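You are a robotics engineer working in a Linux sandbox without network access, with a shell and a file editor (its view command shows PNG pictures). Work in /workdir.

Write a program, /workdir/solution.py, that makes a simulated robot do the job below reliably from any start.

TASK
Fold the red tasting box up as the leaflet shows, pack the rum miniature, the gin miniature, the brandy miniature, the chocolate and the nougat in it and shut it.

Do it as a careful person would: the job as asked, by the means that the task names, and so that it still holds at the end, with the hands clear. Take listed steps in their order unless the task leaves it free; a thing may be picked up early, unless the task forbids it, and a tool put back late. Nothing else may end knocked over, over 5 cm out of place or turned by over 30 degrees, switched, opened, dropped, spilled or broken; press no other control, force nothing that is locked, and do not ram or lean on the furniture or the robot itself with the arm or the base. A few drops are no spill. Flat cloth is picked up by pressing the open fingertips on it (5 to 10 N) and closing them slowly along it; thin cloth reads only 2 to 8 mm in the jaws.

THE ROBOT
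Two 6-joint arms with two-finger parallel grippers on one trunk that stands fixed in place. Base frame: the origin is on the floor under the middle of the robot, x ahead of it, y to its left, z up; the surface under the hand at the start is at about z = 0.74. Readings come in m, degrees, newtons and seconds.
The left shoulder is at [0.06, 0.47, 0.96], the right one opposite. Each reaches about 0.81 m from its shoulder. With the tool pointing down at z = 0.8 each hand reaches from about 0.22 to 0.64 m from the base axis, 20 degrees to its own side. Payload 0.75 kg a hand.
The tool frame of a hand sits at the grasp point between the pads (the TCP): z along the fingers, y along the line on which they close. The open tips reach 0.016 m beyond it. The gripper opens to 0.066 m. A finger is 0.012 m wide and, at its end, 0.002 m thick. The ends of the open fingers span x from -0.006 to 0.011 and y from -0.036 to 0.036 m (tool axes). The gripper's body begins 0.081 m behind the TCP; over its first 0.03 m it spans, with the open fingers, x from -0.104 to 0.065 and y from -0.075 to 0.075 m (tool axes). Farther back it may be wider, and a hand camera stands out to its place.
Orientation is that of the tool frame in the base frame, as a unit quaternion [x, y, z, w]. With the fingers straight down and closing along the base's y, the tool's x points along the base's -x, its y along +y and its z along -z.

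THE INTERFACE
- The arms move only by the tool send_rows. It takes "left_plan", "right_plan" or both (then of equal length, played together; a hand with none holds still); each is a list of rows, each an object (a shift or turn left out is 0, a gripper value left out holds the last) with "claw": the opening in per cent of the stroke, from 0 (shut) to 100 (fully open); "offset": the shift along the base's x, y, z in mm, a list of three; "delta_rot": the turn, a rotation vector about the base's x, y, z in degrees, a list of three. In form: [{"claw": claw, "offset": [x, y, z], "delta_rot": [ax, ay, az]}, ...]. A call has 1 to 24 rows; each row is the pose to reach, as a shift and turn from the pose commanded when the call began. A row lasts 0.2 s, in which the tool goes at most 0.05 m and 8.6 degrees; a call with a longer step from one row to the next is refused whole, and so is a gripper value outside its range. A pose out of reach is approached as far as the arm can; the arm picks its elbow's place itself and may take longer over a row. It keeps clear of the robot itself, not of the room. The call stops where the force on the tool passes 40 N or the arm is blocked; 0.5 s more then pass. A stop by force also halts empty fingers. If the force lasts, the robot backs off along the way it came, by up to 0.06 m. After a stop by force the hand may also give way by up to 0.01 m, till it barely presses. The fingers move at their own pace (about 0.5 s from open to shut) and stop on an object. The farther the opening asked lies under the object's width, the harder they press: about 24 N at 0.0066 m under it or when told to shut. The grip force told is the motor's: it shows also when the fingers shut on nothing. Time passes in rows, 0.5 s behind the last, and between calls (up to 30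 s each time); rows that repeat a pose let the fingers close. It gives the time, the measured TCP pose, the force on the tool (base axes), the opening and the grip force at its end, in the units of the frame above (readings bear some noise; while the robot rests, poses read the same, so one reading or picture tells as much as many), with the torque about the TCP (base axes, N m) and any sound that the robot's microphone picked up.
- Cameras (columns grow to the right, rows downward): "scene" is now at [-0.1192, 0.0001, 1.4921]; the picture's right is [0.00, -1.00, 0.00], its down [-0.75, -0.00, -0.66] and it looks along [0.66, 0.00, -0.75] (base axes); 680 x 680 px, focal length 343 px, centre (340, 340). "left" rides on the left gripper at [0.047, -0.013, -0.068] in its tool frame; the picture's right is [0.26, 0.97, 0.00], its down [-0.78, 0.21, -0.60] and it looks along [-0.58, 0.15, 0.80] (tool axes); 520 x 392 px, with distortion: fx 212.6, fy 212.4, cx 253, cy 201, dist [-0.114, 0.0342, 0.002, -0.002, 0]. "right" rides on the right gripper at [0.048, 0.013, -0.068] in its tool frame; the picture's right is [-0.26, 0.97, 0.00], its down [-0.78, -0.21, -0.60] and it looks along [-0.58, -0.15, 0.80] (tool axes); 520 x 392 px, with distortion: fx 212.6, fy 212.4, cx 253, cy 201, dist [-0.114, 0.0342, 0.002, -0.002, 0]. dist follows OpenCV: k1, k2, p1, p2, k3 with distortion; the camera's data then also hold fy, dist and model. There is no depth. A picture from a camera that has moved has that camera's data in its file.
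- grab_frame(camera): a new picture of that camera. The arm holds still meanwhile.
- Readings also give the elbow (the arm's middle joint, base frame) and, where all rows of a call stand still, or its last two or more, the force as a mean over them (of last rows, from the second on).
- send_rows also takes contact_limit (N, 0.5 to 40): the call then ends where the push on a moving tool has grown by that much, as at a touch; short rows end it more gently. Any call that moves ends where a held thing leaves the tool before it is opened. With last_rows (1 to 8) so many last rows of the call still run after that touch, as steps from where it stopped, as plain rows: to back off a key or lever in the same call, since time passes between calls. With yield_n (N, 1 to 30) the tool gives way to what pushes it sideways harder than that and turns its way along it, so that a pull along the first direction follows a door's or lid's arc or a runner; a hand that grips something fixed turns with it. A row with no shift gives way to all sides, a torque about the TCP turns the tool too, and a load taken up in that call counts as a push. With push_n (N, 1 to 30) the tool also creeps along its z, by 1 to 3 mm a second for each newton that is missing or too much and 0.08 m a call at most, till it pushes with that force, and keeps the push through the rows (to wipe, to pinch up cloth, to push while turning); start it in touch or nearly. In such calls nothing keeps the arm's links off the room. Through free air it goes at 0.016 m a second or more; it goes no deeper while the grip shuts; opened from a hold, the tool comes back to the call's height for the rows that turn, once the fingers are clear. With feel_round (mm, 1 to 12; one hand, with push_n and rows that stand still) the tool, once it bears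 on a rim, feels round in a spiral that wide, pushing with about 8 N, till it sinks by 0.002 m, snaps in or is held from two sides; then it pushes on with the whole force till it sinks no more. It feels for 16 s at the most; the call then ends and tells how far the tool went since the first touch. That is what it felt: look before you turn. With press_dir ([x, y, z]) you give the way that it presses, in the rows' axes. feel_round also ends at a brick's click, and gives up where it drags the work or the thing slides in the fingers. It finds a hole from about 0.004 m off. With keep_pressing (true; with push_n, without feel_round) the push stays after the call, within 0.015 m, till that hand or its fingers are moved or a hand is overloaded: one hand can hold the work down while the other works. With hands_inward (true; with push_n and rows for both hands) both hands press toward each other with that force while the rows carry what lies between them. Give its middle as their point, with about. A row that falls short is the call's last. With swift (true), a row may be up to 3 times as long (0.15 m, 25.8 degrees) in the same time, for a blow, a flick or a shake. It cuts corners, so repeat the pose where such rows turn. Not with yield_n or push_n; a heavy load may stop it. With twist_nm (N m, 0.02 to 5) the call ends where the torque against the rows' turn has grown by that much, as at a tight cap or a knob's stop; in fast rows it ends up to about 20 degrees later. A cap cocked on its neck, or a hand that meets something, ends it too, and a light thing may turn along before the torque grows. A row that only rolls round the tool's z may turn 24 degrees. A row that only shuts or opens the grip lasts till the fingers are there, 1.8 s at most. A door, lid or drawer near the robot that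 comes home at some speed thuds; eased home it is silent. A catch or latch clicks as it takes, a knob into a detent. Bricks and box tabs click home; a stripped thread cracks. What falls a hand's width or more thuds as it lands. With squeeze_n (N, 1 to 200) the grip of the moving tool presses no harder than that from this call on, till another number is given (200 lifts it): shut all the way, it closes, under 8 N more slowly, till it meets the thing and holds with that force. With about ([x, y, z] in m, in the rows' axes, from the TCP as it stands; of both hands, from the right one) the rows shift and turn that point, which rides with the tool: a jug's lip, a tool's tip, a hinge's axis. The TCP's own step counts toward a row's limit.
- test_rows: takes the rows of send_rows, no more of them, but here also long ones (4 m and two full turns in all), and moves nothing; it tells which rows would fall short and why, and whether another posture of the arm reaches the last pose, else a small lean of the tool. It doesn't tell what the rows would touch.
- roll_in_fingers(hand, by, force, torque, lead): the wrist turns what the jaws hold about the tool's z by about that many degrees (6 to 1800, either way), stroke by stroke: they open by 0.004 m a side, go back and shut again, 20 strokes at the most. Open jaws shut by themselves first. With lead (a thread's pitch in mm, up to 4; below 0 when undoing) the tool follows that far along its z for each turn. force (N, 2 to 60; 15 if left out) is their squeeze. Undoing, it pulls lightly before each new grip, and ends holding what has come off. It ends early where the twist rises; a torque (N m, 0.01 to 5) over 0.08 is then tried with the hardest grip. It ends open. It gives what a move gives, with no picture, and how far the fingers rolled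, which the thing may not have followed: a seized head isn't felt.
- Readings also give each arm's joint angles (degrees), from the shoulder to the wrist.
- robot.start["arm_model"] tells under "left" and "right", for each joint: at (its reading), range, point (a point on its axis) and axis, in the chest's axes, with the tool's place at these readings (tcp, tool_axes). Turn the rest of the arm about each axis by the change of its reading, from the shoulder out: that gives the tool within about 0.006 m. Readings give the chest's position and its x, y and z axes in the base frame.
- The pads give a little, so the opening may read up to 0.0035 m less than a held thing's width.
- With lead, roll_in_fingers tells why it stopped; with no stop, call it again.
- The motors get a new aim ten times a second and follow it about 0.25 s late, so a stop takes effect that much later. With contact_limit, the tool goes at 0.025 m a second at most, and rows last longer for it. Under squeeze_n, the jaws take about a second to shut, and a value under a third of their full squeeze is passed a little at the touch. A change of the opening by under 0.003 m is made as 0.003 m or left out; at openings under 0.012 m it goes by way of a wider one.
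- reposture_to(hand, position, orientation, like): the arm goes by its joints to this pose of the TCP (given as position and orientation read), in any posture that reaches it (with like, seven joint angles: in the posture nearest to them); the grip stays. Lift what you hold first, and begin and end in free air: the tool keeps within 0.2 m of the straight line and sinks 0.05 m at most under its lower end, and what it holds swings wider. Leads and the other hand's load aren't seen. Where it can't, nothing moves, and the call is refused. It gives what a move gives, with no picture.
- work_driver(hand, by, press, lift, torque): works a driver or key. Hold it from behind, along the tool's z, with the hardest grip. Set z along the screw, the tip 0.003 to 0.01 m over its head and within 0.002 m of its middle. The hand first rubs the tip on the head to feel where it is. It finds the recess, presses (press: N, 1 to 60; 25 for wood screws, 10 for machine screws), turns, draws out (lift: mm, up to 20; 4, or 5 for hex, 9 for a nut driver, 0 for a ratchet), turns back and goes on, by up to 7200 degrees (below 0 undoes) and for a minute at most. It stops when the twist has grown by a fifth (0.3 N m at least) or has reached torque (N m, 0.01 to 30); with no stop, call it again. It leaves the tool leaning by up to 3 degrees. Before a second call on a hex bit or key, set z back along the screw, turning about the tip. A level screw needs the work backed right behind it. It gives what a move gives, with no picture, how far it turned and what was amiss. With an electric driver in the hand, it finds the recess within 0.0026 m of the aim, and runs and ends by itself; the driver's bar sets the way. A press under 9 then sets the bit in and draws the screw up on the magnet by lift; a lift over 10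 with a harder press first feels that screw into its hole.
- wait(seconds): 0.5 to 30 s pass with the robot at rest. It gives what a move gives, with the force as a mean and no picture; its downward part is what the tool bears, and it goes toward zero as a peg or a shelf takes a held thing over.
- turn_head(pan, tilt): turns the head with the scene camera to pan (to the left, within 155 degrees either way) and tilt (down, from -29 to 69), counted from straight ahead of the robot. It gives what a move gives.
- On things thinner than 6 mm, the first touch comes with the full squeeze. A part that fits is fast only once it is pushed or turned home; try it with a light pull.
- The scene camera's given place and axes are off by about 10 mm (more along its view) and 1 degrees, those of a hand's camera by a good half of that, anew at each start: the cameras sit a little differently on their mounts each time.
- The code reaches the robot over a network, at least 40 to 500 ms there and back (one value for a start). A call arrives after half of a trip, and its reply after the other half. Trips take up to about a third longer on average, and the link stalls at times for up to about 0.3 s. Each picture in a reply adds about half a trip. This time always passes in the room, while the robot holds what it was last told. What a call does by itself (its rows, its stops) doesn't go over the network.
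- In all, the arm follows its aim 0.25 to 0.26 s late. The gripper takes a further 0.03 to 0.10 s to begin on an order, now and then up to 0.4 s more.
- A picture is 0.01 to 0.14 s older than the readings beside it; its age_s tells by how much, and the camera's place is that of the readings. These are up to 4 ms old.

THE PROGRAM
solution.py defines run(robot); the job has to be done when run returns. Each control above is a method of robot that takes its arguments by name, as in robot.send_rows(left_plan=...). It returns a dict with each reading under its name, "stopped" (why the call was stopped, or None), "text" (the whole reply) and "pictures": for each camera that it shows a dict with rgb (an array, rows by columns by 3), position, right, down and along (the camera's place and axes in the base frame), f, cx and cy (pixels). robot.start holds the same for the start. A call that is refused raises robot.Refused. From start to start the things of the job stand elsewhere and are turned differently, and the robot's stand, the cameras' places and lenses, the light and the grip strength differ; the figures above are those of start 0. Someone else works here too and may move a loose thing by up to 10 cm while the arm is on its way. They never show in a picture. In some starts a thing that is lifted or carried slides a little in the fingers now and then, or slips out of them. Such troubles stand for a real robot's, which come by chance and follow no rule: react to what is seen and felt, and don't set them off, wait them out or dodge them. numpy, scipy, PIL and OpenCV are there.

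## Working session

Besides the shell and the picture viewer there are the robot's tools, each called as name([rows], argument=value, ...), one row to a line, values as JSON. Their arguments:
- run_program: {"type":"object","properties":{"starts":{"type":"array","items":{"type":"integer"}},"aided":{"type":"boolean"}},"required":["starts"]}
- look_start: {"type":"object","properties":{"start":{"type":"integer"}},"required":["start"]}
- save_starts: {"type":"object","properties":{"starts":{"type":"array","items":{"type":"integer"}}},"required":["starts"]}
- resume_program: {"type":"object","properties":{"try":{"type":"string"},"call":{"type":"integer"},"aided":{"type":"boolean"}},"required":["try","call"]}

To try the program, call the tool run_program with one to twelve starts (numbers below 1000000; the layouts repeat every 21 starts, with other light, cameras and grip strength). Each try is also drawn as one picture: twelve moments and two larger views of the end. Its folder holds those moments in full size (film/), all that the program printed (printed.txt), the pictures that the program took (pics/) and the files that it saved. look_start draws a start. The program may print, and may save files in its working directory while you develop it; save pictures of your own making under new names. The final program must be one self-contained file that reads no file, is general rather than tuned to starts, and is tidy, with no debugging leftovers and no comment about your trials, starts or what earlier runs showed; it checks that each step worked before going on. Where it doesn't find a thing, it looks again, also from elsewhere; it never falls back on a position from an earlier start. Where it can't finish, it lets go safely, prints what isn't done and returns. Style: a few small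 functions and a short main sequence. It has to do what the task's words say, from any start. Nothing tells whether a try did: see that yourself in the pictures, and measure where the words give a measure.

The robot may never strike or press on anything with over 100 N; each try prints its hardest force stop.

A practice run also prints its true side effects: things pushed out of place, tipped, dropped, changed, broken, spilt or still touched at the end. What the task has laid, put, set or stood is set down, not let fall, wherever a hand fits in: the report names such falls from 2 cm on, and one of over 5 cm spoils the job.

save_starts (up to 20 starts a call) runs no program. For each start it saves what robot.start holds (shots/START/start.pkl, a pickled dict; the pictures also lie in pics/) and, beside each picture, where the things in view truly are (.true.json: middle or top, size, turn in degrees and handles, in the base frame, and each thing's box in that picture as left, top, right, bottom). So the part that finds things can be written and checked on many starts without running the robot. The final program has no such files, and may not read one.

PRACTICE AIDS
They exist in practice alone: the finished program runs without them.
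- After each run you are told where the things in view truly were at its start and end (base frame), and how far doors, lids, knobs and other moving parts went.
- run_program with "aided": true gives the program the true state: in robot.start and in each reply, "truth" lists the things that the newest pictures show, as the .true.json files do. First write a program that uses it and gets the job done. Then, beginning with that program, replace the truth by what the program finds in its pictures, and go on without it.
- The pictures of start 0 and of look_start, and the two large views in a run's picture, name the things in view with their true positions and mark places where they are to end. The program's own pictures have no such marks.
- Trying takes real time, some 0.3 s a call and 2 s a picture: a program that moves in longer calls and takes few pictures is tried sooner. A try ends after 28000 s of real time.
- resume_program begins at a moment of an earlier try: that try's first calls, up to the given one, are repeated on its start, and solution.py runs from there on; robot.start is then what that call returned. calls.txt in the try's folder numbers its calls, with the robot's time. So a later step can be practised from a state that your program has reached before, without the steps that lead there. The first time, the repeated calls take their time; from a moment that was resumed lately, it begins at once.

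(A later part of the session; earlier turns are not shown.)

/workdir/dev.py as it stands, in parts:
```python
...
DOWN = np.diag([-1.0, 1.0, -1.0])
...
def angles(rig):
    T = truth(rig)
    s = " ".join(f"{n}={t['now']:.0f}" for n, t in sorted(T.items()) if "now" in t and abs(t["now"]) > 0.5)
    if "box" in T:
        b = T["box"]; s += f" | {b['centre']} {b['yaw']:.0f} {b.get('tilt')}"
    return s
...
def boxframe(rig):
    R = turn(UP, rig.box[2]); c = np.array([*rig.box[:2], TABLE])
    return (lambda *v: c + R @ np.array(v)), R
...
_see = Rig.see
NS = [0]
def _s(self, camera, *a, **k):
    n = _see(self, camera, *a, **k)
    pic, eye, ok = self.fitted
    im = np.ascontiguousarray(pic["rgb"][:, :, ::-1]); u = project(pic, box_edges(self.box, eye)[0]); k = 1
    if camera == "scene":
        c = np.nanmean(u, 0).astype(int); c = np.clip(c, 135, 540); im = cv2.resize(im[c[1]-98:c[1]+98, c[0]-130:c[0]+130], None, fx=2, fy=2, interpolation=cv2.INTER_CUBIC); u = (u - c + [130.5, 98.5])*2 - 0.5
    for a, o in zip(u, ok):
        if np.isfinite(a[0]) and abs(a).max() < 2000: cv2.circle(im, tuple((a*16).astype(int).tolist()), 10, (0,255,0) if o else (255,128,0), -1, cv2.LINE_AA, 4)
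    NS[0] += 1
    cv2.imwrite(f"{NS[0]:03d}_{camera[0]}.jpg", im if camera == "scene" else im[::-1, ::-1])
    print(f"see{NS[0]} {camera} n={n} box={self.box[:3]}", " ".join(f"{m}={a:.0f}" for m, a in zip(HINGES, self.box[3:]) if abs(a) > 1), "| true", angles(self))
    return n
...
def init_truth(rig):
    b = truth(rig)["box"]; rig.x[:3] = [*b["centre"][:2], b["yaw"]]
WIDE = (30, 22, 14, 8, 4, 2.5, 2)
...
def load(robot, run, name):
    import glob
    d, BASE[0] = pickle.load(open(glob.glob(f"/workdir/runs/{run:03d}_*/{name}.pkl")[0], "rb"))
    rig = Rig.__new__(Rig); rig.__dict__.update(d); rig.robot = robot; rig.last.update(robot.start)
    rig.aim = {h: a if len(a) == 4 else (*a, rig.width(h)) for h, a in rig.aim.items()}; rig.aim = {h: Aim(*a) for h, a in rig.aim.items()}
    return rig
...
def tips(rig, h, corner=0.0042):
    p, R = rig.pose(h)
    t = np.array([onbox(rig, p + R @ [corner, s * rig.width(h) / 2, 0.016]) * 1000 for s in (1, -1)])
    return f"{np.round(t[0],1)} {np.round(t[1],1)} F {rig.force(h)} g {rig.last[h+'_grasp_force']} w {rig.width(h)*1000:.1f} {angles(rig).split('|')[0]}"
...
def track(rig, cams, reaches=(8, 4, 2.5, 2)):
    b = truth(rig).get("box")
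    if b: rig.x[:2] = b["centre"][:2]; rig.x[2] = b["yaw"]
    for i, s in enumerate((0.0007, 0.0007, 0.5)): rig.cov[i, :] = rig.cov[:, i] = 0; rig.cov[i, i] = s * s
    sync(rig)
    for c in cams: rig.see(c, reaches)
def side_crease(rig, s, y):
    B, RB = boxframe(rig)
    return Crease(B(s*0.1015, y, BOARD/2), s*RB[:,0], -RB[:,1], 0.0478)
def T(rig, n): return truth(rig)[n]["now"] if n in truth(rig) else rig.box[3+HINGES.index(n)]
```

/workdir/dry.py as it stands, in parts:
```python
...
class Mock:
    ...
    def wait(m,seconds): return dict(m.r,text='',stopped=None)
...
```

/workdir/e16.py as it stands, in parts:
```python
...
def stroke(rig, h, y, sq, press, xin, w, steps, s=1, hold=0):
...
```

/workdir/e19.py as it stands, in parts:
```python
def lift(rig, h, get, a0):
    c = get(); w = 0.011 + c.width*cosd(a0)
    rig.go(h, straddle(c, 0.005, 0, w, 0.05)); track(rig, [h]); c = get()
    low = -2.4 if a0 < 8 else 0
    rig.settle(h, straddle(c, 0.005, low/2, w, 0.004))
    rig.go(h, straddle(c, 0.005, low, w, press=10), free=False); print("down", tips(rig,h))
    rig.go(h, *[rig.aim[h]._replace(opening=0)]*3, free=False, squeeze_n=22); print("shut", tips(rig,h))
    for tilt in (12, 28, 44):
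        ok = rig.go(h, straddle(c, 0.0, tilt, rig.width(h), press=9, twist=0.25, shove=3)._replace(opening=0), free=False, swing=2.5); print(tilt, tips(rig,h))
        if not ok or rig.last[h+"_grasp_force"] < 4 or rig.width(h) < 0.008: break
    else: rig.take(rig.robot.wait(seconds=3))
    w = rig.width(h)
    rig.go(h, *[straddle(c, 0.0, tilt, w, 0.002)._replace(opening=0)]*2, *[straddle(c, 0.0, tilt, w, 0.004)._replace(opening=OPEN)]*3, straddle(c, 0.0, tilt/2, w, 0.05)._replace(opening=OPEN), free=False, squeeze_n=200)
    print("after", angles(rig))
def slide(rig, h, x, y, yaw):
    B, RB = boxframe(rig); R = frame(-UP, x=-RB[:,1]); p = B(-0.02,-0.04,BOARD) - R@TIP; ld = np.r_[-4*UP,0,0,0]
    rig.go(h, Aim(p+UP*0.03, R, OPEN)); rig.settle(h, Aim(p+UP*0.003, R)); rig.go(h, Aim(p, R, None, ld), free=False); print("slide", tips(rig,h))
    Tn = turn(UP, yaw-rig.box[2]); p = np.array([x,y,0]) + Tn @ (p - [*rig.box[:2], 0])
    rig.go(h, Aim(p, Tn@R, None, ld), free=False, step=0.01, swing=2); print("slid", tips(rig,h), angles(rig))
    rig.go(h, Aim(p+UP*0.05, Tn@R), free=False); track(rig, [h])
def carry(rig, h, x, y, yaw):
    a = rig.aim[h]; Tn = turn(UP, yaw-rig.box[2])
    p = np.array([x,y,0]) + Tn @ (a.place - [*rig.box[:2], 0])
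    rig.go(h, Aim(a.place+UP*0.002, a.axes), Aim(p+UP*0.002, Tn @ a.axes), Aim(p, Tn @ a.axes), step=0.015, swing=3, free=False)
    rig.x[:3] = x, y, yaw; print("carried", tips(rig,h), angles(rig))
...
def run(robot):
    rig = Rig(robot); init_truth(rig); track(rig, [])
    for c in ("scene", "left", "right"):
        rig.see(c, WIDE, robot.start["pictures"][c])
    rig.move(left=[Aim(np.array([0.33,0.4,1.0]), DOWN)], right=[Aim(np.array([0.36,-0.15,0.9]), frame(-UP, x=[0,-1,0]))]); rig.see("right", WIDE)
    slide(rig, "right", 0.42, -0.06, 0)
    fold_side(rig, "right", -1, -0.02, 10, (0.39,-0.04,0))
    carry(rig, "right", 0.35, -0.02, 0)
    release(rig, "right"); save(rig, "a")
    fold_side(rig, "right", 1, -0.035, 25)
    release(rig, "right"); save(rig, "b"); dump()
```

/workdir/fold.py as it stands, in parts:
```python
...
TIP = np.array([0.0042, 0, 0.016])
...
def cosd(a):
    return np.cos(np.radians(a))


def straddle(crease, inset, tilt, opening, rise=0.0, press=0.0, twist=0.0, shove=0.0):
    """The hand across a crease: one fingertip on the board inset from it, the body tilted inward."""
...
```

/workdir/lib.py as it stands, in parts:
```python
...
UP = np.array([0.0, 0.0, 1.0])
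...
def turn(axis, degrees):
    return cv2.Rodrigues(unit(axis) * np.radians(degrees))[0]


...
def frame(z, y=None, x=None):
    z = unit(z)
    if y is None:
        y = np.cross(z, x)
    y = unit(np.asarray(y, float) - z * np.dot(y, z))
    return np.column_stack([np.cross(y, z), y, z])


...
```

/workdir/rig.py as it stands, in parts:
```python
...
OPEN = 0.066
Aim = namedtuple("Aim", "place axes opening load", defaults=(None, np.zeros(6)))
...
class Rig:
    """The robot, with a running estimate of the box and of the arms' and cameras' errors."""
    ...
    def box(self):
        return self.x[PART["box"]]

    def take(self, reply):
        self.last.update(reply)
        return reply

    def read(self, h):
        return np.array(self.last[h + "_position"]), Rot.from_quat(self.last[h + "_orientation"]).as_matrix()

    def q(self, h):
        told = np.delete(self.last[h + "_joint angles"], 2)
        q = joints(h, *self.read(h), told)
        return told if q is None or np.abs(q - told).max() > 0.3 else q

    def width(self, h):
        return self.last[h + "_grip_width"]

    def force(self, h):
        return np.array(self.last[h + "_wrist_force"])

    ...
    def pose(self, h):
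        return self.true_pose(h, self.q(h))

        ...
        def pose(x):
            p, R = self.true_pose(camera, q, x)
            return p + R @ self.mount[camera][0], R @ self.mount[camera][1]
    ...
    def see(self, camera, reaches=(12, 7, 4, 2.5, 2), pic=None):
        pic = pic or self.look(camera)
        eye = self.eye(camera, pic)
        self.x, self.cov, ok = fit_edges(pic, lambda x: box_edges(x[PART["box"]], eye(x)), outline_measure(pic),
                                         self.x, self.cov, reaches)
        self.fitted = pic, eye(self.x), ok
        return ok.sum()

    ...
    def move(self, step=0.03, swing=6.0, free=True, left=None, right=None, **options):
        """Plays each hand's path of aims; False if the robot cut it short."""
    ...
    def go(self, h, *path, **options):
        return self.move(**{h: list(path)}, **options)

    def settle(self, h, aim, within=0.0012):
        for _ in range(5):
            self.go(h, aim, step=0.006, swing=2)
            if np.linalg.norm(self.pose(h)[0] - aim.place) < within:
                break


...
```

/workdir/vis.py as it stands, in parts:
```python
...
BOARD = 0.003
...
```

```bash
cd /workdir && cat > e20.py <<'E'
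def slide(rig, h, x, y, yaw, P):
    B, RB = boxframe(rig); R = frame(-UP, x=-RB[:,1]); p = B(-0.02,-0.04,BOARD) - R@TIP; ld = np.r_[-P*UP,0,0,0]
    rig.go(h, Aim(p+UP*0.02, R, OPEN), Aim(p+UP*0.003, R), Aim(p, R, None, ld), free=False)
    Tn = turn(UP, yaw-rig.box[2]); p = np.array([x,y,0]) + Tn @ (p - [*rig.box[:2], 0])
    rig.go(h, Aim(p, Tn@R, None, ld), free=False, step=0.01, swing=2); print("slid", P, rig.force(h), angles(rig))
    rig.go(h, Aim(p+UP*0.05, Tn@R), free=False); track(rig, [])
def trial(rig, h, P, N, low, shove, top=14):
    track(rig, []); c = side_crease(rig, -1, -0.02); w = 0.057
    rig.go(h, straddle(c, 0.005, 0, w, 0.02)); rig.see(h, (4,2.5,2)); c = side_crease(rig, -1, -0.02)
    rig.settle(h, straddle(c, 0.005, low/2, w, 0.004))
    a = straddle(c, 0.005, low, w, press=P); a = a._replace(load=a.load*[1,1,1,0.6,0.6,0.6])
    rig.go(h, a, a, *[a._replace(opening=0)]*3, free=False, squeeze_n=N); s = tips(rig,h)
    rig.go(h, straddle(c, 0.0, top, rig.width(h), press=P, twist=0.25, shove=shove)._replace(opening=0), free=False, swing=2.5)
    print("T", P, N, low, shove, s, "->", tips(rig,h))
    ok = rig.last[h+"_grasp_force"] > 5 and rig.width(h) > 0.03
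    if ok: rig.go(h, straddle(c, 0.0, 0, rig.width(h), press=5)._replace(opening=0), free=False)
    p, R = rig.pose(h)
    rig.go(h, Aim(p+UP*0.01, R, 0), Aim(p+UP*0.02, R, w), free=False, squeeze_n=200)
def run(robot):
    rig = Rig(robot); init_truth(rig); track(rig, [])
    for c in ("scene", "left", "right"):
        rig.see(c, WIDE, robot.start["pictures"][c])
    rig.move(left=[Aim(np.array([0.33,0.4,1.0]), DOWN)], right=[Aim(np.array([0.36,-0.15,0.9]), frame(-UP, x=[0,-1,0]))]); rig.see("right", WIDE)
    slide(rig, "right", 0.42, -0.06, 0, 12)
    for k in range(3):
        for par in ((20,14,-3,4),(20,20,-3,4),(14,14,-3,4),(20,10,-3,4),(20,14,-3,0)):
            trial(rig, "right", *par)
            track(rig, [])
            if abs(rig.box[0]-0.43) > 0.02: slide(rig, "right", 0.42, -0.06, rig.box[2], 10)
E
./mk e20.py
```

```text
(no output)
```

run_program(starts=[8], aided=true)

```text
start 8: the program ran to its end; ended at 331 s after 173 calls; force stops 0; side effects: none; picture: runs/031_start8/film.png
truly, at the start (base frame, m): red tasting box middle [0.461, -0.058, 0.741], turned 7.0 degrees; rum miniature middle [0.403, -0.472, 0.75], turned -166.0 degrees; red tasting box inside top [0.46, -0.056, 0.743], turned 7.0 degrees; gin miniature middle [0.594, -0.274, 0.75], turned -63.0 degrees; brandy miniature middle [0.32, -0.268, 0.75], turned 177.0 degrees; chocolate middle [0.566, 0.335, 0.749], turned 4.0 degrees; nougat middle [0.46, 0.41, 0.749], turned 108.0 degrees; red tasting box left front ear middle [0.348, -0.175, 0.741], turned to -0.0 degrees (shut 90.0, open 0.0); red tasting box left back ear middle [0.324, 0.026, 0.741], turned to 0.0 degrees (shut 90.0, open 0.0); red tasting box left lid wing middle [0.322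, 0.126, 0.741], turned to 0.0 degrees (shut 90.0, open 0.0); red tasting box inner wall middle [0.479, -0.212, 0.741], turned to -0.0 degrees (shut 90.0, open 0.0); red tasting box wall top middle [0.476, -0.185, 0.741], turned to -0.0 degrees (shut 90.0, open 0.0); red tasting box back wall middle [0.449, 0.042, 0.741], turned to -0.0 degrees (shut 90.0, open 0.0); red tasting box lid middle [0.437, 0.137, 0.741], turned to 0.0 degrees (shut 90.0, open 0.0); red tasting box front wall middle [0.473, -0.158, 0.741], turned to -0.0 degrees (shut 90.0, open 0.0); red tasting box left side middle [0.336, -0.073, 0.741], turned to 0.0 degrees (shut 90.0, open 0.0)
truly, at the end (base frame, m): red tasting box middle [0.432, -0.06, 0.742], turned -13.0 degrees; rum miniature middle [0.403, -0.472, 0.75], turned -166.0 degrees; red tasting box inside top [0.433, -0.058, 0.743], turned -13.0 degrees; gin miniature middle [0.594, -0.274, 0.75], turned -63.0 degrees; brandy miniature middle [0.31, -0.271, 0.75], turned -165.0 degrees; chocolate middle [0.566, 0.335, 0.749], turned 4.0 degrees; nougat middle [0.46, 0.41, 0.749], turned 108.0 degrees; red tasting box front wall middle [0.409, -0.158, 0.742], turned to 0.1 degrees (shut 90.0, open 0.0); red tasting box wall top middle [0.403, -0.184, 0.742], turned to 0.0 degrees (shut 90.0, open 0.0); red tasting box left side middle [0.311, -0.031, 0.749], turned to 17.3 degrees (shut 90.0, open 0.0); red tasting box left front ear middle [0.288, -0.131, 0.748], turned to -0.3 degrees (shut 90.0, open 0.0); red tasting box inner wall middle [0.397, -0.21, 0.742], turned to 0.0 degrees (shut 90.0, open 0.0); red tasting box back wall middle [0.455, 0.038, 0.742], turned to -0.0 degrees (shut 90.0, open 0.0); red tasting box right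 side middle [0.555, -0.089, 0.742], turned to 0.0 degrees (shut 90.0, open 0.0); red tasting box left back ear middle [0.334, 0.067, 0.749], turned to -0.2 degrees (shut 90.0, open 0.0); red tasting box right front ear middle [0.531, -0.188, 0.742], turned to 0.0 degrees (shut 90.0, open 0.0)
truly, parts that move: red tasting box left front ear turns from 90 (shut) to 0 (open) degrees: -0 at the start, -0.3 to -0 on the way, -0.3 at the end; red tasting box left back ear turns from 90 (shut) to 0 (open) degrees: 0 at the start, -0.2 to 0 on the way, -0.2 at the end; red tasting box left lid wing turns from 90 (shut) to 0 (open) degrees: 0 at the start, 0 to 0.1 on the way, 0.1 at the end; red tasting box inner wall turns from 90 (shut) to 0 (open) degrees: -0 at the start, -0 to -0 on the way, 0 at the end; red tasting box wall top turns from 90 (shut) to 0 (open) degrees: -0 at the start, -0 to -0 on the way, 0 at the end; red tasting box back wall turns from 90 (shut) to 0 (open) degrees: -0 at the start, -0 to 0.1 on the way, -0 at the end; red tasting box lid turns from 90 (shut) to 0 (open) degrees: 0 at the start, 0 to 0 on the way, 0 at the end; red tasting box front wall turns from 90 (shut) to 0 (open) degrees: -0 at the start, -0.2 to 0.2 on the way, 0.1 at the end
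 [-98.5 -21.6   3.2] F [ 1.2 -0.5 22.4] g 12.4 w 50.5 side-=6  -> [-147.   -20.3   15.5] [-98.6 -20.3   3.8] F [-4.2 -6.7 19.7] g 12.6 w 49.8 side-=25 
slid 10 [6.7 2.6 4.8] side-=7 | [0.433, -0.061, 0.741] -4 0
see13 right n=195 box=[ 0.4313 -0.0612 -4.255 ] side-=7 | true side-=7 | [0.431, -0.061, 0.742] -4 0
T 20 10 -3 4 [-148.8  -21.4    0.3] [-99.3 -21.5   3.1] F [ 0.4 -2.  26.7] g 8.0 w 49.5 side-=7  -> [-146.5  -20.5   15.5] [-99.4 -20.5   3.9] F [-4.8 -5.  21.1] g 8.1 w 48.5 side-=25 
slid 10 [6.3 3.2 3.3] side-=8 | [0.433, -0.059, 0.741] -5 0
see14 right n=191 box=[ 0.4318 -0.059  -5.349 ] side-=8 | true side-=8 | [0.432, -0.059, 0.742] -5 0
T 20 14 -3 0 [-147.5  -22.6    0.1] [-98.1 -22.8   2.9] F [ 1.  -1.9 28.6] g 13.3 w 49.5 side-=8  -> [-145.6  -21.6   15.3] [-100.2  -22.1    3.7] F [-1.8 -4.2 22.7] g 13.8 w 46.9 side-=26 
slid 10 [6.8 3.8 4.4] side-=9 | [0.437, -0.059, 0.741] -7 0
see15 right n=189 box=[ 0.4355 -0.0591 -7.0262] side-=9 | true side-=9 | [0.436, -0.059, 0.742] -7 0
T 20 14 -3 4 [-147.2  -22.7    0.3] [-98.8 -22.6   3. ] F [ 0.  -3.1 24.9] g 12.8 w 48.5 side-=9  -> [-145.3  -21.7   15.3] [-98.8 -21.6   3.8] F [-4.1 -3.  20.4] g 12.9 w 47.9 side-=28 
see16 right n=201 box=[ 0.4436 -0.058  -7.6766] side-=10 | true side-=10 | [0.444, -0.058, 0.742] -8 0
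T 20 20 -3 4 [-148.5  -22.8    0.1] [-99.1 -22.7   2.8] F [-1.2 -4.9 28.7] g 18.3 w 49.5 side-=10  -> [-145.8  -21.8   15.1] [-102.3  -21.6    4. ] F [-5.7 -6.1 24.2] g 19.4 w 44.9 side-=28 
slid 10 [6.  4.4 5.1] side-=11 | [0.434, -0.058, 0.742] -10 0
see17 right n=179 box=[  0.4321  -0.0582 -10.154 ] side-=11 | true side-=11 | [0.432, -0.058, 0.742] -10 0
T 14 14 -3 4 [-148.   -22.9    0.5] [-99.9 -22.8   3.2] F [-1.1 -3.8 18.7] g 13.7 w 48.2 side-=12  -> [-145.5  -21.9   14.9] [-102.2  -21.8    3.9] F [-5.4 -4.3 14.4] g 13.4 w 44.6 side-=29 
see18 right n=191 box=[  0.44   -0.055 -11.022] side-=14 | true side-=14 | [0.44, -0.055, 0.742] -11 0
T 20 10 -3 4 [-150.3  -21.5    0.4] [-97.3 -21.5   3.1] F [ 1.1 -0.1 28.6] g 8.4 w 53.1 side-=14  -> [-144.9  -20.7   15.6] [-97.5 -20.7   3.9] F [-3.  -3.2 21. ] g 8.3 w 48.8 side-=32 
see19 right n=197 box=[  0.4469  -0.0556 -11.1551] side-=16 | true side-=16 | [0.447, -0.056, 0.742] -11 0
T 20 14 -3 0 [-148.1  -22.1   -0. ] [-99.9 -21.9   2.7] F [-2.  -5.1 28.1] g 13.4 w 48.2 side-=16  -> [-145.6  -21.4   15. ] [-100.   -21.4    3.7] F [-3.5 -6.  23.7] g 12.8 w 46.9 side-=34 
slid 10 [5.9 3.4 3.5] side-=17 | [0.434, -0.059, 0.741] -13 0
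```

```bash
cd /workdir && grep -v ^see runs/031*/printed.txt | sed 's/  */ /g; s/ -2[0-9]\.[0-9]* / /g' | cut -c1-190
```

```text
slid 12 [6.1 3.1 6.2] | [0.433, -0.062, 0.741] 3 0
T 20 14 -3 4 [-147.9 0.4] [-98.8 2.9] F [-1. -3.2 26.2] g 13.2 w 49.2 -> [-145.9 15.9] [-98.9 3.9] F [-3.6 -5.4 22. ] g 13.5 w 48.5 side-=18 
T 20 20 -3 4 [-148.5 0.2] [-98. 3. ] F [ 1.3 -0.3 23.2] g 16.6 w 50.5 side-=2 -> [-145.9 15. ] [-101.8 3.8] F [-4.1 -5. 19.5] g 16.0 w 45.5 side-=18 
T 14 14 -3 4 [-150.1 0.3] [-101.7 2.9] F [ 1.7 -1.4 19.9] g 14.0 w 48.5 side-=3 -> [-148.3 15.2] [-101.8 3.8] F [-6.4 -4.7 18.3] g 12.0 w 47.9 side-=21 
slid 10 [6.1 2.4 5.2] side-=4 | [0.436, -0.059, 0.741] 2 0
T 20 10 -3 4 [-147.6 0.4] [-98.8 3.1] F [ 0.5 -1.5 24.8] g 8.2 w 48.8 side-=4 -> [-145.5 15.6] [-99.1 3.9] F [-5.3 -4.5 23.3] g 8.6 w 47.9 side-=22 
slid 10 [6.7 4. 6. ] side-=5 | [0.435, -0.061, 0.741] 0 0
T 20 14 -3 0 [-148.1 0.4] [-98.9 3.2] F [-0.9 -2.6 25.3] g 12.5 w 49.2 side-=5 -> [-146. 15.3] [-98.9 3.9] F [-1.8 -3.8 22.8] g 12.8 w 48.5 side-=23 
slid 10 [7.2 2.8 5.7] side-=5 | [0.434, -0.062, 0.741] -1 0
T 20 14 -3 4 [-147.9 0.4] [-99.1 3. ] F [-0.2 -0.7 26.1] g 13.3 w 48.8 side-=5 -> [-146. 16. ] [-99.3 4.2] F [-5.2 -4.6 22.4] g 13.2 w 48.2 side-=24 
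slid 10 [6.4 3.4 6.2] side-=6 | [0.434, -0.061, 0.741] -2 0
T 20 20 -3 4 [-147.5 0.2] [-99.7 2.9] F [-0.9 -1. 27.3] g 16.1 w 47.9 side-=6 -> [-145.7 -19.7 15.3] [-99.9 -19.7 4. ] F [-6.1 -6.6 22.1] g 14.8 w 47.2 side-=24 
slid 10 [6.2 3.5 4.3] side-=6 | [0.434, -0.063, 0.742] -3 0
T 14 14 -3 4 [-148.9 0.4] [-98.5 3.2] F [ 1.2 -0.5 22.4] g 12.4 w 50.5 side-=6 -> [-147. 15.5] [-98.6 3.8] F [-4.2 -6.7 19.7] g 12.6 w 49.8 side-=25 
slid 10 [6.7 2.6 4.8] side-=7 | [0.433, -0.061, 0.741] -4 0
T 20 10 -3 4 [-148.8 0.3] [-99.3 3.1] F [ 0.4 -2. 26.7] g 8.0 w 49.5 side-=7 -> [-146.5 15.5] [-99.4 3.9] F [-4.8 -5. 21.1] g 8.1 w 48.5 side-=25 
slid 10 [6.3 3.2 3.3] side-=8 | [0.433, -0.059, 0.741] -5 0
T 20 14 -3 0 [-147.5 0.1] [-98.1 2.9] F [ 1. -1.9 28.6] g 13.3 w 49.5 side-=8 -> [-145.6 15.3] [-100.2 3.7] F [-1.8 -4.2 22.7] g 13.8 w 46.9 side-=26 
slid 10 [6.8 3.8 4.4] side-=9 | [0.437, -0.059, 0.741] -7 0
T 20 14 -3 4 [-147.2 0.3] [-98.8 3. ] F [ 0. -3.1 24.9] g 12.8 w 48.5 side-=9 -> [-145.3 15.3] [-98.8 3.8] F [-4.1 -3. 20.4] g 12.9 w 47.9 side-=28 
T 20 20 -3 4 [-148.5 0.1] [-99.1 2.8] F [-1.2 -4.9 28.7] g 18.3 w 49.5 side-=10 -> [-145.8 15.1] [-102.3 4. ] F [-5.7 -6.1 24.2] g 19.4 w 44.9 side-=28 
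slid 10 [6. 4.4 5.1] side-=11 | [0.434, -0.058, 0.742] -10 0
T 14 14 -3 4 [-148. 0.5] [-99.9 3.2] F [-1.1 -3.8 18.7] g 13.7 w 48.2 side-=12 -> [-145.5 14.9] [-102.2 3.9] F [-5.4 -4.3 14.4] g 13.4 w 44.6 side-=29 
T 20 10 -3 4 [-150.3 0.4] [-97.3 3.1] F [ 1.1 -0.1 28.6] g 8.4 w 53.1 side-=14 -> [-144.9 15.6] [-97.5 3.9] F [-3. -3.2 21. ] g 8.3 w 48.8 side-=32 
T 20 14 -3 0 [-148.1 -0. ] [-99.9 2.7] F [-2. -5.1 28.1] g 13.4 w 48.2 side-=16 -> [-145.6 15. ] [-100. 3.7] F [-3.5 -6. 23.7] g 12.8 w 46.9 side-=34 
slid 10 [5.9 3.4 3.5] side-=17 | [0.434, -0.059, 0.741] -13 0
```

```bash
cd /workdir
python3 - <<'E'
s=open('e19.py').read()
a=s.index('def lift'); b=s.index('def carry')
s=s[:a]+'''def lift(rig, h, get, a0):
    c = get(); w = 0.009 + c.width*cosd(a0)
    rig.go(h, straddle(c, 0.005, 0, w, 0.05), straddle(c, 0.005, 0, w, 0.025)); track(rig, [h]); c = get()
    low = -3 if a0 < 6 else 0
    rig.settle(h, straddle(c, 0.005, low/2, w, 0.004))
    a = straddle(c, 0.005, low, w, press=20); a = a._replace(load=a.load*[1,1,1,0.6,0.6,0.6])
    rig.go(h, a, a, *[a._replace(opening=0)]*3, free=False, squeeze_n=14); print("shut", tips(rig,h))
    for tilt in (14, 28, 42):
        ok = rig.go(h, straddle(c, 0.0, tilt, rig.width(h), press=18, twist=0.25, shove=3)._replace(opening=0), free=False, swing=2.5); print(tilt, tips(rig,h))
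        if not ok or rig.last[h+"_grasp_force"] < 4 or rig.width(h) < 0.008: break
    else: rig.take(rig.robot.wait(seconds=3))
    p, R = rig.pose(h)
    rig.go(h, Aim(p+UP*0.003, R, 0), *[Aim(p+UP*0.004, R, OPEN)]*3, Aim(p+UP*0.05, R), free=False, squeeze_n=200)
    print("after", angles(rig))
def slide(rig, h, x, y, yaw):
    B, RB = boxframe(rig); R = frame(-UP, x=-RB[:,1]); p = B(-0.02,-0.04,BOARD) - R@TIP; ld = np.r_[-14*UP,0,0,0]
    rig.go(h, Aim(p+UP*0.03, R, OPEN), Aim(p+UP*0.003, R), Aim(p, R, None, ld), free=False)
    Tn = turn(UP, yaw-rig.box[2]); p = np.array([x,y,0]) + Tn @ (p - [*rig.box[:2], 0])
    rig.go(h, Aim(p, Tn@R, None, ld), free=False, step=0.01, swing=2); print("slid", tips(rig,h), angles(rig))
    rig.go(h, Aim(p+UP*0.05, Tn@R), free=False); track(rig, [h])
'''+s[b:]
s=s.replace('slide(rig, "right", 0.42, -0.06, 0)','slide(rig, "right", 0.405, -0.06, 0)')
open('e19.py','w').write(s)
s=open('dev.py').read()
s=s.replace('''    print(f"see{NS[0]}''','''    if n < 60 or LOUD: print(f"see{NS[0]}''').replace("NS = [0]","NS = [0]; LOUD = []")
open('dev.py','w').write(s)
E
./mk e19.py
```

```text
(no output)
```

run_program(starts=[8], aided=true)

```text
start 8: the program crashed; ended at 162 s after 86 calls; force stops 0; side effects: none; picture: runs/032_start8/film.png
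truly, at the start (base frame, m): red tasting box middle [0.461, -0.058, 0.741], turned 7.0 degrees; rum miniature middle [0.403, -0.472, 0.75], turned -166.0 degrees; red tasting box inside top [0.46, -0.056, 0.743], turned 7.0 degrees; gin miniature middle [0.594, -0.274, 0.75], turned -63.0 degrees; brandy miniature middle [0.32, -0.268, 0.75], turned 177.0 degrees; chocolate middle [0.566, 0.335, 0.749], turned 4.0 degrees; nougat middle [0.46, 0.41, 0.749], turned 108.0 degrees; red tasting box left front ear middle [0.348, -0.175, 0.741], turned to -0.0 degrees (shut 90.0, open 0.0); red tasting box left back ear middle [0.324, 0.026, 0.741], turned to 0.0 degrees (shut 90.0, open 0.0); red tasting box left lid wing middle [0.322, 0.126, 0.741], turned to 0.0 degrees (shut 90.0, open 0.0); red tasting box inner wall middle [0.479, -0.212, 0.741], turned to -0.0 degrees (shut 90.0, open 0.0); red tasting box wall top middle [0.476, -0.185, 0.741], turned to -0.0 degrees (shut 90.0, open 0.0); red tasting box back wall middle [0.449, 0.042, 0.741], turned to -0.0 degrees (shut 90.0, open 0.0); red tasting box lid middle [0.437, 0.137, 0.741], turned to 0.0 degrees (shut 90.0, open 0.0); red tasting box front wall middle [0.473, -0.158, 0.741], turned to -0.0 degrees (shut 90.0, open 0.0); red tasting box left side middle [0.336, -0.073, 0.741], turned to 0.0 degrees (shut 90.0, open 0.0)
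truly, at the end (base frame, m): red tasting box middle [0.323, -0.007, 0.742], turned -8.0 degrees; rum miniature middle [0.403, -0.472, 0.75], turned -166.0 degrees; red tasting box inside top [0.323, -0.006, 0.743], turned -8.0 degrees; gin miniature middle [0.594, -0.274, 0.75], turned -63.0 degrees; brandy miniature middle [0.288, -0.28, 0.75], turned -139.0 degrees; chocolate middle [0.566, 0.335, 0.749], turned 4.0 degrees; nougat middle [0.46, 0.41, 0.749], turned 108.0 degrees; red tasting box right side middle [0.447, -0.024, 0.742], turned to 0.0 degrees (shut 90.0, open 0.0); red tasting box right front ear middle [0.433, -0.125, 0.742], turned to 0.9 degrees (shut 90.0, open 0.0); red tasting box front wall middle [0.309, -0.107, 0.742], turned to 0.0 degrees (shut 90.0, open 0.0); red tasting box right back ear middle [0.46, 0.075, 0.742], turned to 0.3 degrees (shut 90.0, open 0.0); red tasting box wall top middle [0.306, -0.134, 0.742], turned to -0.0 degrees (shut 90.0, open 0.0); red tasting box inner wall middle [0.302, -0.161, 0.742], turned to -0.0 degrees (shut 90.0, open 0.0); red tasting box back wall middle [0.336, 0.093, 0.742], turned to 0.0 degrees (shut 90.0, open 0.0); red tasting box left side middle [0.218, 0.007, 0.765], turned to 80.0 degrees (shut 90.0, open 0.0); red tasting box left front ear middle [0.204, -0.095, 0.765], turned to -1.2 degrees (shut 90.0, open 0.0)
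truly, parts that move: red tasting box left front ear turns from 90 (shut) to 0 (open) degrees: -0 at the start, -2.3 to -0 on the way, -1.2 at the end; red tasting box left back ear turns from 90 (shut) to 0 (open) degrees: 0 at the start, -2.4 to 0 on the way, -1.2 at the end; red tasting box left lid wing turns from 90 (shut) to 0 (open) degrees: 0 at the start, 0 to 0 on the way, 0 at the end; red tasting box inner wall turns from 90 (shut) to 0 (open) degrees: -0 at the start, -0 to -0 on the way, -0 at the end; red tasting box wall top turns from 90 (shut) to 0 (open) degrees: -0 at the start, -0 to -0 on the way, -0 at the end; red tasting box back wall turns from 90 (shut) to 0 (open) degrees: -0 at the start, -1 to 0.1 on the way, 0 at the end; red tasting box lid turns from 90 (shut) to 0 (open) degrees: 0 at the start, -0.1 to 0 on the way, -0 at the end; red tasting box front wall turns from 90 (shut) to 0 (open) degrees: -0 at the start, -0 to 1 on the way, 0 at the end
9 -6.4 10.1] g 20.1 w 2.0 side-=119  [0.15, -0.07, -0.1]
137 [-89.7 -21.8  11.5] [-88.3 -21.9  10. ] F [-2.4 -6.3 11.4] g 20.7 w 2.0 side-=135  [0.07, -0.1, 0.18]
held fore-=-2 hind-=-2 side-=136 | [0.394, -0.04, 0.741] -1 0
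[-99.7 -18.6  14.7] [-97.7 -18.6  14.4] F [ 3.2  5.5 -3.3] g 20.6 w 2.0 back=-1 fore-=-1 front=1 hind-=-1 side-=100 
carried [-99.4 -17.7  16.2] [-97.4 -17.7  15.8] F [1.8 0.6 1.5] g 20.2 w 2.0 back=-1 fore-=-1 front=1 hind-=-1 side-=99  back=-1 fore-=-1 front=1 hind-=-1 side-=99 | [0.351, -0.015, 0.744] 0 1
released fore-=-1 front=1 hind-=-1 side-=81 | [0.351, -0.015, 0.742] 0 0
CHECKPOINT a 49
STOP None ['right hand out of reach, approached as far as the arm can: row 1 (row 1: joint 2 at its end (1 is at the shoulder); short by 0.009 m and 1.0 degrees)']
shut [ 96.8 -34.7   7.3] [151.9 -34.8   5.9] F [-5.9 -5.2  0.1] g 0.0 w 55.1 fore+=1 front=1 side-=81 
14 [122.2 -31.    2.9] [122.2 -31.    2.9] F [0.3 0.5 5.5] g 0.7 w 0.0 fore+=1 fore-=-1 front=1 side-=80 
after fore+=1 side-=80 | [0.345, -0.01, 0.742] -1 0
STOP None ['right hand out of reach, approached as far as the arm can: row 5 (row 5: joint 2 at its end (1 is at the shoulder); short by 0.008 m and 1.0 degrees)']
shut [ 94.3 -39.4   3. ] [151.4 -39.    0.1] F [ 2.5  1.7 14.1] g 0.0 w 57.1 fore+=1 side-=80 
14 [105.2 -41.    2.8] [117.8 -40.7   5.6] F [-5.9 -4.4 22. ] g 1.0 w 12.9 fore+=1 fore-=-1 side-=80 
after fore+=1 fore-=-1 side-=80 | [0.328, -0.013, 0.742] -5 0
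shut [103.6 -35.8   2.7] [153.  -35.8  -0.1] F [ 0.5 -2.2 24.6] g 11.8 w 49.5 fore+=1 side-=80 
14 [113.1 -33.8   2.7] [113.1 -33.8   2.7] F [-0.6 -0.5  9.6] g 21.8 w 0.0 fore+=1 fore-=-1 side-=80 
after fore+=1 side-=80 | [0.318, -0.007, 0.742] -8 0
shut [101.9 -35.3   2.7] [152.  -35.3  -0. ] F [-1.6 -3.7 23.6] g 13.0 w 50.2 fore+=1 side-=80 
14 [105.  -35.1   2.9] [122.7 -34.9   7.1] F [-1.8  0.4 13.5] g 0.1 w 18.2 fore+=1 fore-=-1 side-=80 
after fore+=1 fore-=-1 side-=80 | [0.323, -0.007, 0.742] -8 0
Traceback (most recent call last):
  File "solution.py", line 620, in run
    fold_side(rig, "right", 1, -0.035, 25)
    ~~~~~~~~~^^^^^^^^^^^^^^^^^^^^^^^^^^^^^
  File "solution.py", line 609, in fold_side
    else: raise Failed("no lift")
          ^^^^^^^^^^^^^^^^^^^^^^^
<run_path>.Failed: no lift
```

```bash
cd /workdir && head -18 runs/032*/printed.txt | cut -c1-140; python3 sheet.py 32 2 1 own@-2:
```

```text
slid [-109.8  -38.1    3.4] [-44.3 -46.6   2.8] F [7.6 4.7 5.2] g 0.0 w 66.0    | [0.419, -0.065, 0.741] 2 0
shut [-148.  -22.    0.] [-97.8 -22.1   2.9] F [-0.4 -0.4 25. ] g 13.7 w 50.2  
14 [-146.   -20.9   15.8] [-98.  -21.    3.7] F [-2.3 -3.4 18.8] g 13.4 w 49.5 side-=18 
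28 [-141.7  -20.8   25.6] [-102.3  -21.1    4.7] F [-3.9 -3.9 19.3] g 12.7 w 44.6 side-=31 
42 [-134.9  -20.8   35.1] [-101.7  -21.1    5.4] F [-5.8 -5.4 21. ] g 13.7 w 44.6 side-=45 
after side-=22 | [0.425, -0.062, 0.742] 3 0
shut [-143.7  -20.1    2.5] [-93.9 -20.3   3. ] F [-0.2 -1.8 22.7] g 13.9 w 49.8 side-=22 
14 [-141.3  -19.8   13.2] [-100.5  -20.4    3.7] F [ 0.2 -1.5 18.3] g 8.4 w 41.9 side-=36 
28 [-137.3  -19.8   23.5] [-100.3  -20.3    4.3] F [-1.7 -3.8 20.3] g 13.8 w 41.6 side-=50 
42 [-130.4  -19.7   32.5] [-99.6 -20.3   5. ] F [-1.1 -3.4 20.8] g 11.6 w 41.3 side-=65 
after side-=63 | [0.413, -0.068, 0.742] 0 0
down [-136.3  -23.8   11.6] [-102.   -23.9   11.5] F [-2.4 -4.7  1.6] g 0.1 w 34.3 side-=63 
shut [-116.4  -21.5   13.6] [-114.4  -21.5   13.6] F [-1.  -0.3  1.1] g 20.2 w 2.0 side-=90 
90 [-106.4  -17.    13.6] [-104.4  -16.9   13.6] F [-5.2 -4.7  7.3] g 20.4 w 2.0 side-=90  [0.19, -0.06, -0.02]
105 [-103.   -16.1   13.8] [-101.1  -16.1   13.2] F [-5.1 -4.6  6.5] g 20.1 w 2.0 side-=105  [0.02, -0.07, 0.03]
carried [-93.8 -22.8  17. ] [-91.8 -22.9  16.4] F [-2.2 -2.7  1.3] g 20.8 w 2.0 side-=103  side-=103 | [0.396, -0.043, 0.743] -1 1
120 [-92.2 -21.4  13.1] [-90.4 -21.4  12.1] F [-2.9 -6.4 10.1] g 20.1 w 2.0 side-=119  [0.15, -0.07, -0.1]
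137 [-89.7 -21.8  11.5] [-88.3 -21.9  10. ] F [-2.4 -6.3 11.4] g 20.7 w 2.0 side-=135  [0.07, -0.1, 0.18]
```

View /workdir/v/a.png

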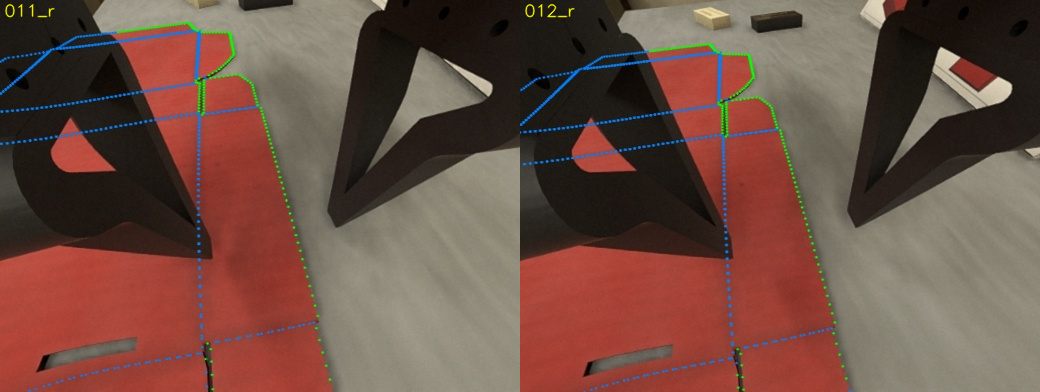

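```bash
cd /workdir
python3 - <<'E'
s=open('e20.py').read()
s=s.replace("side_crease(rig, -1, -0.02)","side_crease(rig, 1, -0.035)").replace("top=14","top=9")
s=s.replace("B(-0.02,-0.04,BOARD)","B(0.02,-0.04,BOARD)")
s=s.replace('''    rig.go(h, straddle(c, 0.005, 0, w, 0.02))''','''    rig.go(h, straddle(c, 0.005, 0, w, 0.02)); ''').replace("; ; ","; ")
s=s.replace('''print("T", P, N, low, shove, s, "->", tips(rig,h))''','''print("T", P, N, shove, s.split("fo")[0].split("side-")[0], "->", tips(rig,h).split("fo")[0].split("side-")[0], T(rig,"side+"), np.round(rig.q(h)[1:3]))''')
s=s.replace("a = straddle(c, 0.005, low, w, press=P)","a = straddle(c, 0.005, low, w, press=P, shove=shove/2)")
a=s.index("def run")
s=s[:a]+'''def run(robot):
    rig = load(robot, 32, "a"); track(rig, [])
    slide(rig, "right", 0.34, -0.10, 0, 14)
    for k in range(2):
        for par in ((20,13,-3,0),(20,13,-3,4),(20,13,-3,8),(20,18,-3,4),(20,18,-3,8)):
            trial(rig, "right", *par)
            track(rig, [])
            if np.hypot(rig.box[0]-0.35, rig.box[1]+0.09) > 0.025: slide(rig, "right", 0.35, -0.10, 0, 14)
'''
open('e21.py','w').write(s)
E
./mk e21.py
```

```text
(no output)
```

resume_program(try="032_start8", call=49, aided=true)

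```text
start 8: the program ran to its end; ended at 278 s after 92 calls; force stops 0; side effects: none; picture: runs/033_start8/film.png
truly, at the start (base frame, m): red tasting box middle [0.461, -0.058, 0.741], turned 7.0 degrees; rum miniature middle [0.403, -0.472, 0.75], turned -166.0 degrees; red tasting box inside top [0.46, -0.056, 0.743], turned 7.0 degrees; gin miniature middle [0.594, -0.274, 0.75], turned -63.0 degrees; brandy miniature middle [0.32, -0.268, 0.75], turned 177.0 degrees; chocolate middle [0.566, 0.335, 0.749], turned 4.0 degrees; nougat middle [0.46, 0.41, 0.749], turned 108.0 degrees; red tasting box left front ear middle [0.348, -0.175, 0.741], turned to -0.0 degrees (shut 90.0, open 0.0); red tasting box left back ear middle [0.324, 0.026, 0.741], turned to 0.0 degrees (shut 90.0, open 0.0); red tasting box left lid wing middle [0.322, 0.126, 0.741], turned to 0.0 degrees (shut 90.0, open 0.0); red tasting box inner wall middle [0.479, -0.212, 0.741], turned to -0.0 degrees (shut 90.0, open 0.0); red tasting box wall top middle [0.476, -0.185, 0.741], turned to -0.0 degrees (shut 90.0, open 0.0); red tasting box back wall middle [0.449, 0.042, 0.741], turned to -0.0 degrees (shut 90.0, open 0.0); red tasting box lid middle [0.437, 0.137, 0.741], turned to 0.0 degrees (shut 90.0, open 0.0); red tasting box front wall middle [0.473, -0.158, 0.741], turned to -0.0 degrees (shut 90.0, open 0.0); red tasting box left side middle [0.336, -0.073, 0.741], turned to 0.0 degrees (shut 90.0, open 0.0)
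truly, at the end (base frame, m): red tasting box middle [0.343, -0.078, 0.742], turned -6.0 degrees; rum miniature middle [0.403, -0.472, 0.75], turned -166.0 degrees; red tasting box inside top [0.343, -0.077, 0.743], turned -6.0 degrees; gin miniature middle [0.594, -0.274, 0.75], turned -63.0 degrees; brandy miniature middle [0.289, -0.297, 0.75], turned -121.0 degrees; chocolate middle [0.566, 0.335, 0.749], turned 4.0 degrees; nougat middle [0.46, 0.41, 0.749], turned 108.0 degrees; red tasting box right side middle [0.468, -0.092, 0.742], turned to 0.0 degrees (shut 90.0, open 0.0); red tasting box right front ear middle [0.456, -0.194, 0.742], turned to 0.7 degrees (shut 90.0, open 0.0); red tasting box front wall middle [0.332, -0.179, 0.742], turned to 0.1 degrees (shut 90.0, open 0.0); red tasting box right back ear middle [0.478, 0.008, 0.742], turned to 0.3 degrees (shut 90.0, open 0.0); red tasting box wall top middle [0.329, -0.206, 0.742], turned to -0.0 degrees (shut 90.0, open 0.0); red tasting box inner wall middle [0.326, -0.233, 0.742], turned to -0.0 degrees (shut 90.0, open 0.0); red tasting box back wall middle [0.354, 0.022, 0.742], turned to 0.0 degrees (shut 90.0, open 0.0); red tasting box left side middle [0.237, -0.067, 0.765], turned to 79.5 degrees (shut 90.0, open 0.0); red tasting box left front ear middle [0.226, -0.169, 0.765], turned to -1.1 degrees (shut 90.0, open 0.0)
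truly, parts that move: red tasting box left front ear turns from 90 (shut) to 0 (open) degrees: -0 at the start, -2.3 to -0 on the way, -1.1 at the end; red tasting box left back ear turns from 90 (shut) to 0 (open) degrees: 0 at the start, -2.4 to 0 on the way, -1.2 at the end; red tasting box left lid wing turns from 90 (shut) to 0 (open) degrees: 0 at the start, 0 to 0 on the way, 0 at the end; red tasting box inner wall turns from 90 (shut) to 0 (open) degrees: -0 at the start, -0 to -0 on the way, -0 at the end; red tasting box wall top turns from 90 (shut) to 0 (open) degrees: -0 at the start, -0.1 to -0 on the way, -0 at the end; red tasting box back wall turns from 90 (shut) to 0 (open) degrees: -0 at the start, -1 to 0.1 on the way, 0 at the end; red tasting box lid turns from 90 (shut) to 0 (open) degrees: 0 at the start, -0.1 to 0 on the way, -0 at the end; red tasting box front wall turns from 90 (shut) to 0 (open) degrees: -0 at the start, -0 to 1 on the way, 0.1 at the end
slid 14 [2.6 6.  4.5] fore+=1 fore-=-1 side-=80 | [0.339, -0.074, 0.741] -2 0
T 20 13 0 [ 98.6 -36.5   3.2] [151.  -36.6   0.3] F [-1.   0.4 23.9] g 13.3 w 52.5  -> [102.4 -36.7   3. ] [130.5 -36.4   7. ] F [-2.3 -1.3 12.1] g 1.3 w 28.4  0.1 [47. 76.]
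T 20 13 4 [ 98.2 -34.7   2.8] [150.9 -34.8  -0. ] F [-2.7 -2.4 22.4] g 11.9 w 52.8  -> [ 97.8 -34.8   3. ] [149.3 -34.9  10.8] F [ 6.4  3.6 14.3] g 13.6 w 52.1  13.1 [48. 73.]
T 20 13 8 [100.9 -35.7   2.9] [152.1 -35.9   0.1] F [ 3.5  0.2 26. ] g 13.7 w 51.2  -> [100.5 -35.7   3. ] [150.8 -36.1  10.4] F [ 7.6  1.9 15.2] g 12.4 w 50.8  12.4 [49. 72.]
T 20 18 4 [103.1 -37.2   2.9] [151.3 -37.6   0.3] F [ 2.9  0.5 23. ] g 16.1 w 48.2  -> [103.9 -37.8   3.2] [148.3 -38.2   9.8] F [ 7.5  3.5 11.8] g 15.9 w 44.9  11.2 [48. 74.]
T 20 18 8 [101.  -35.1   3.1] [150.7 -35.2   0.4] F [ 3.3 -0.9 23.5] g 15.9 w 49.8  -> [102.3 -35.9   2.9] [147.  -36.2   9.6] F [ 8.9  3.9 14.5] g 16.3 w 45.2  10.8 [47. 76.]
slid 14 [-1.7  2.4  5.2] fore+=1 fore-=-1 side-=80 | [0.341, -0.082, 0.741] -5 0
T 20 13 0 [104.4 -36.1   2.9] [152.5 -36.4   0.2] F [-4.6 -4.9 23.2] g 12.1 w 48.2  -> [104.2 -36.2   3.1] [151.5 -36.6  10.8] F [ 7.3  4.4 11.3] g 10.9 w 47.9  12.8 [46. 77.]
T 20 13 4 [101.  -36.3   2.7] [152.7 -36.5  -0. ] F [-3.6 -4.1 26. ] g 12.5 w 51.8  -> [100.8 -36.4   3.1] [151.4 -36.6  10.8] F [ 5.7  3.5 14.6] g 13.6 w 51.2  12.8 [47. 76.]
T 20 13 8 [103.3 -36.7   2.8] [152.7 -36.9   0.1] F [-0.6 -4.8 24.7] g 10.9 w 49.5  -> [102.4 -37.3   3. ] [149.  -37.6  10.1] F [ 9.   2.7 14.6] g 12.9 w 47.2  11.0 [47. 76.]
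T 20 18 4 [101.5 -35.7   3. ] [151.  -35.8   0.3] F [ 0.9 -0.6 23.1] g 14.8 w 49.5  -> [108.5 -35.6   3.1] [120.  -35.5   4.7] F [-2.1 -1.4 14.1] g 0.6 w 11.6  0.0 [46. 78.]
T 20 18 8 [100.4 -35.4   3. ] [149.8 -35.3   0.3] F [ 3.9 -0.3 21.8] g 15.6 w 49.5  -> [101.9 -37.4   3.1] [123.5 -37.1   6. ] F [ 1.5  0.7 15.3] g 0.0 w 21.8  -0.0 [46. 78.]
```

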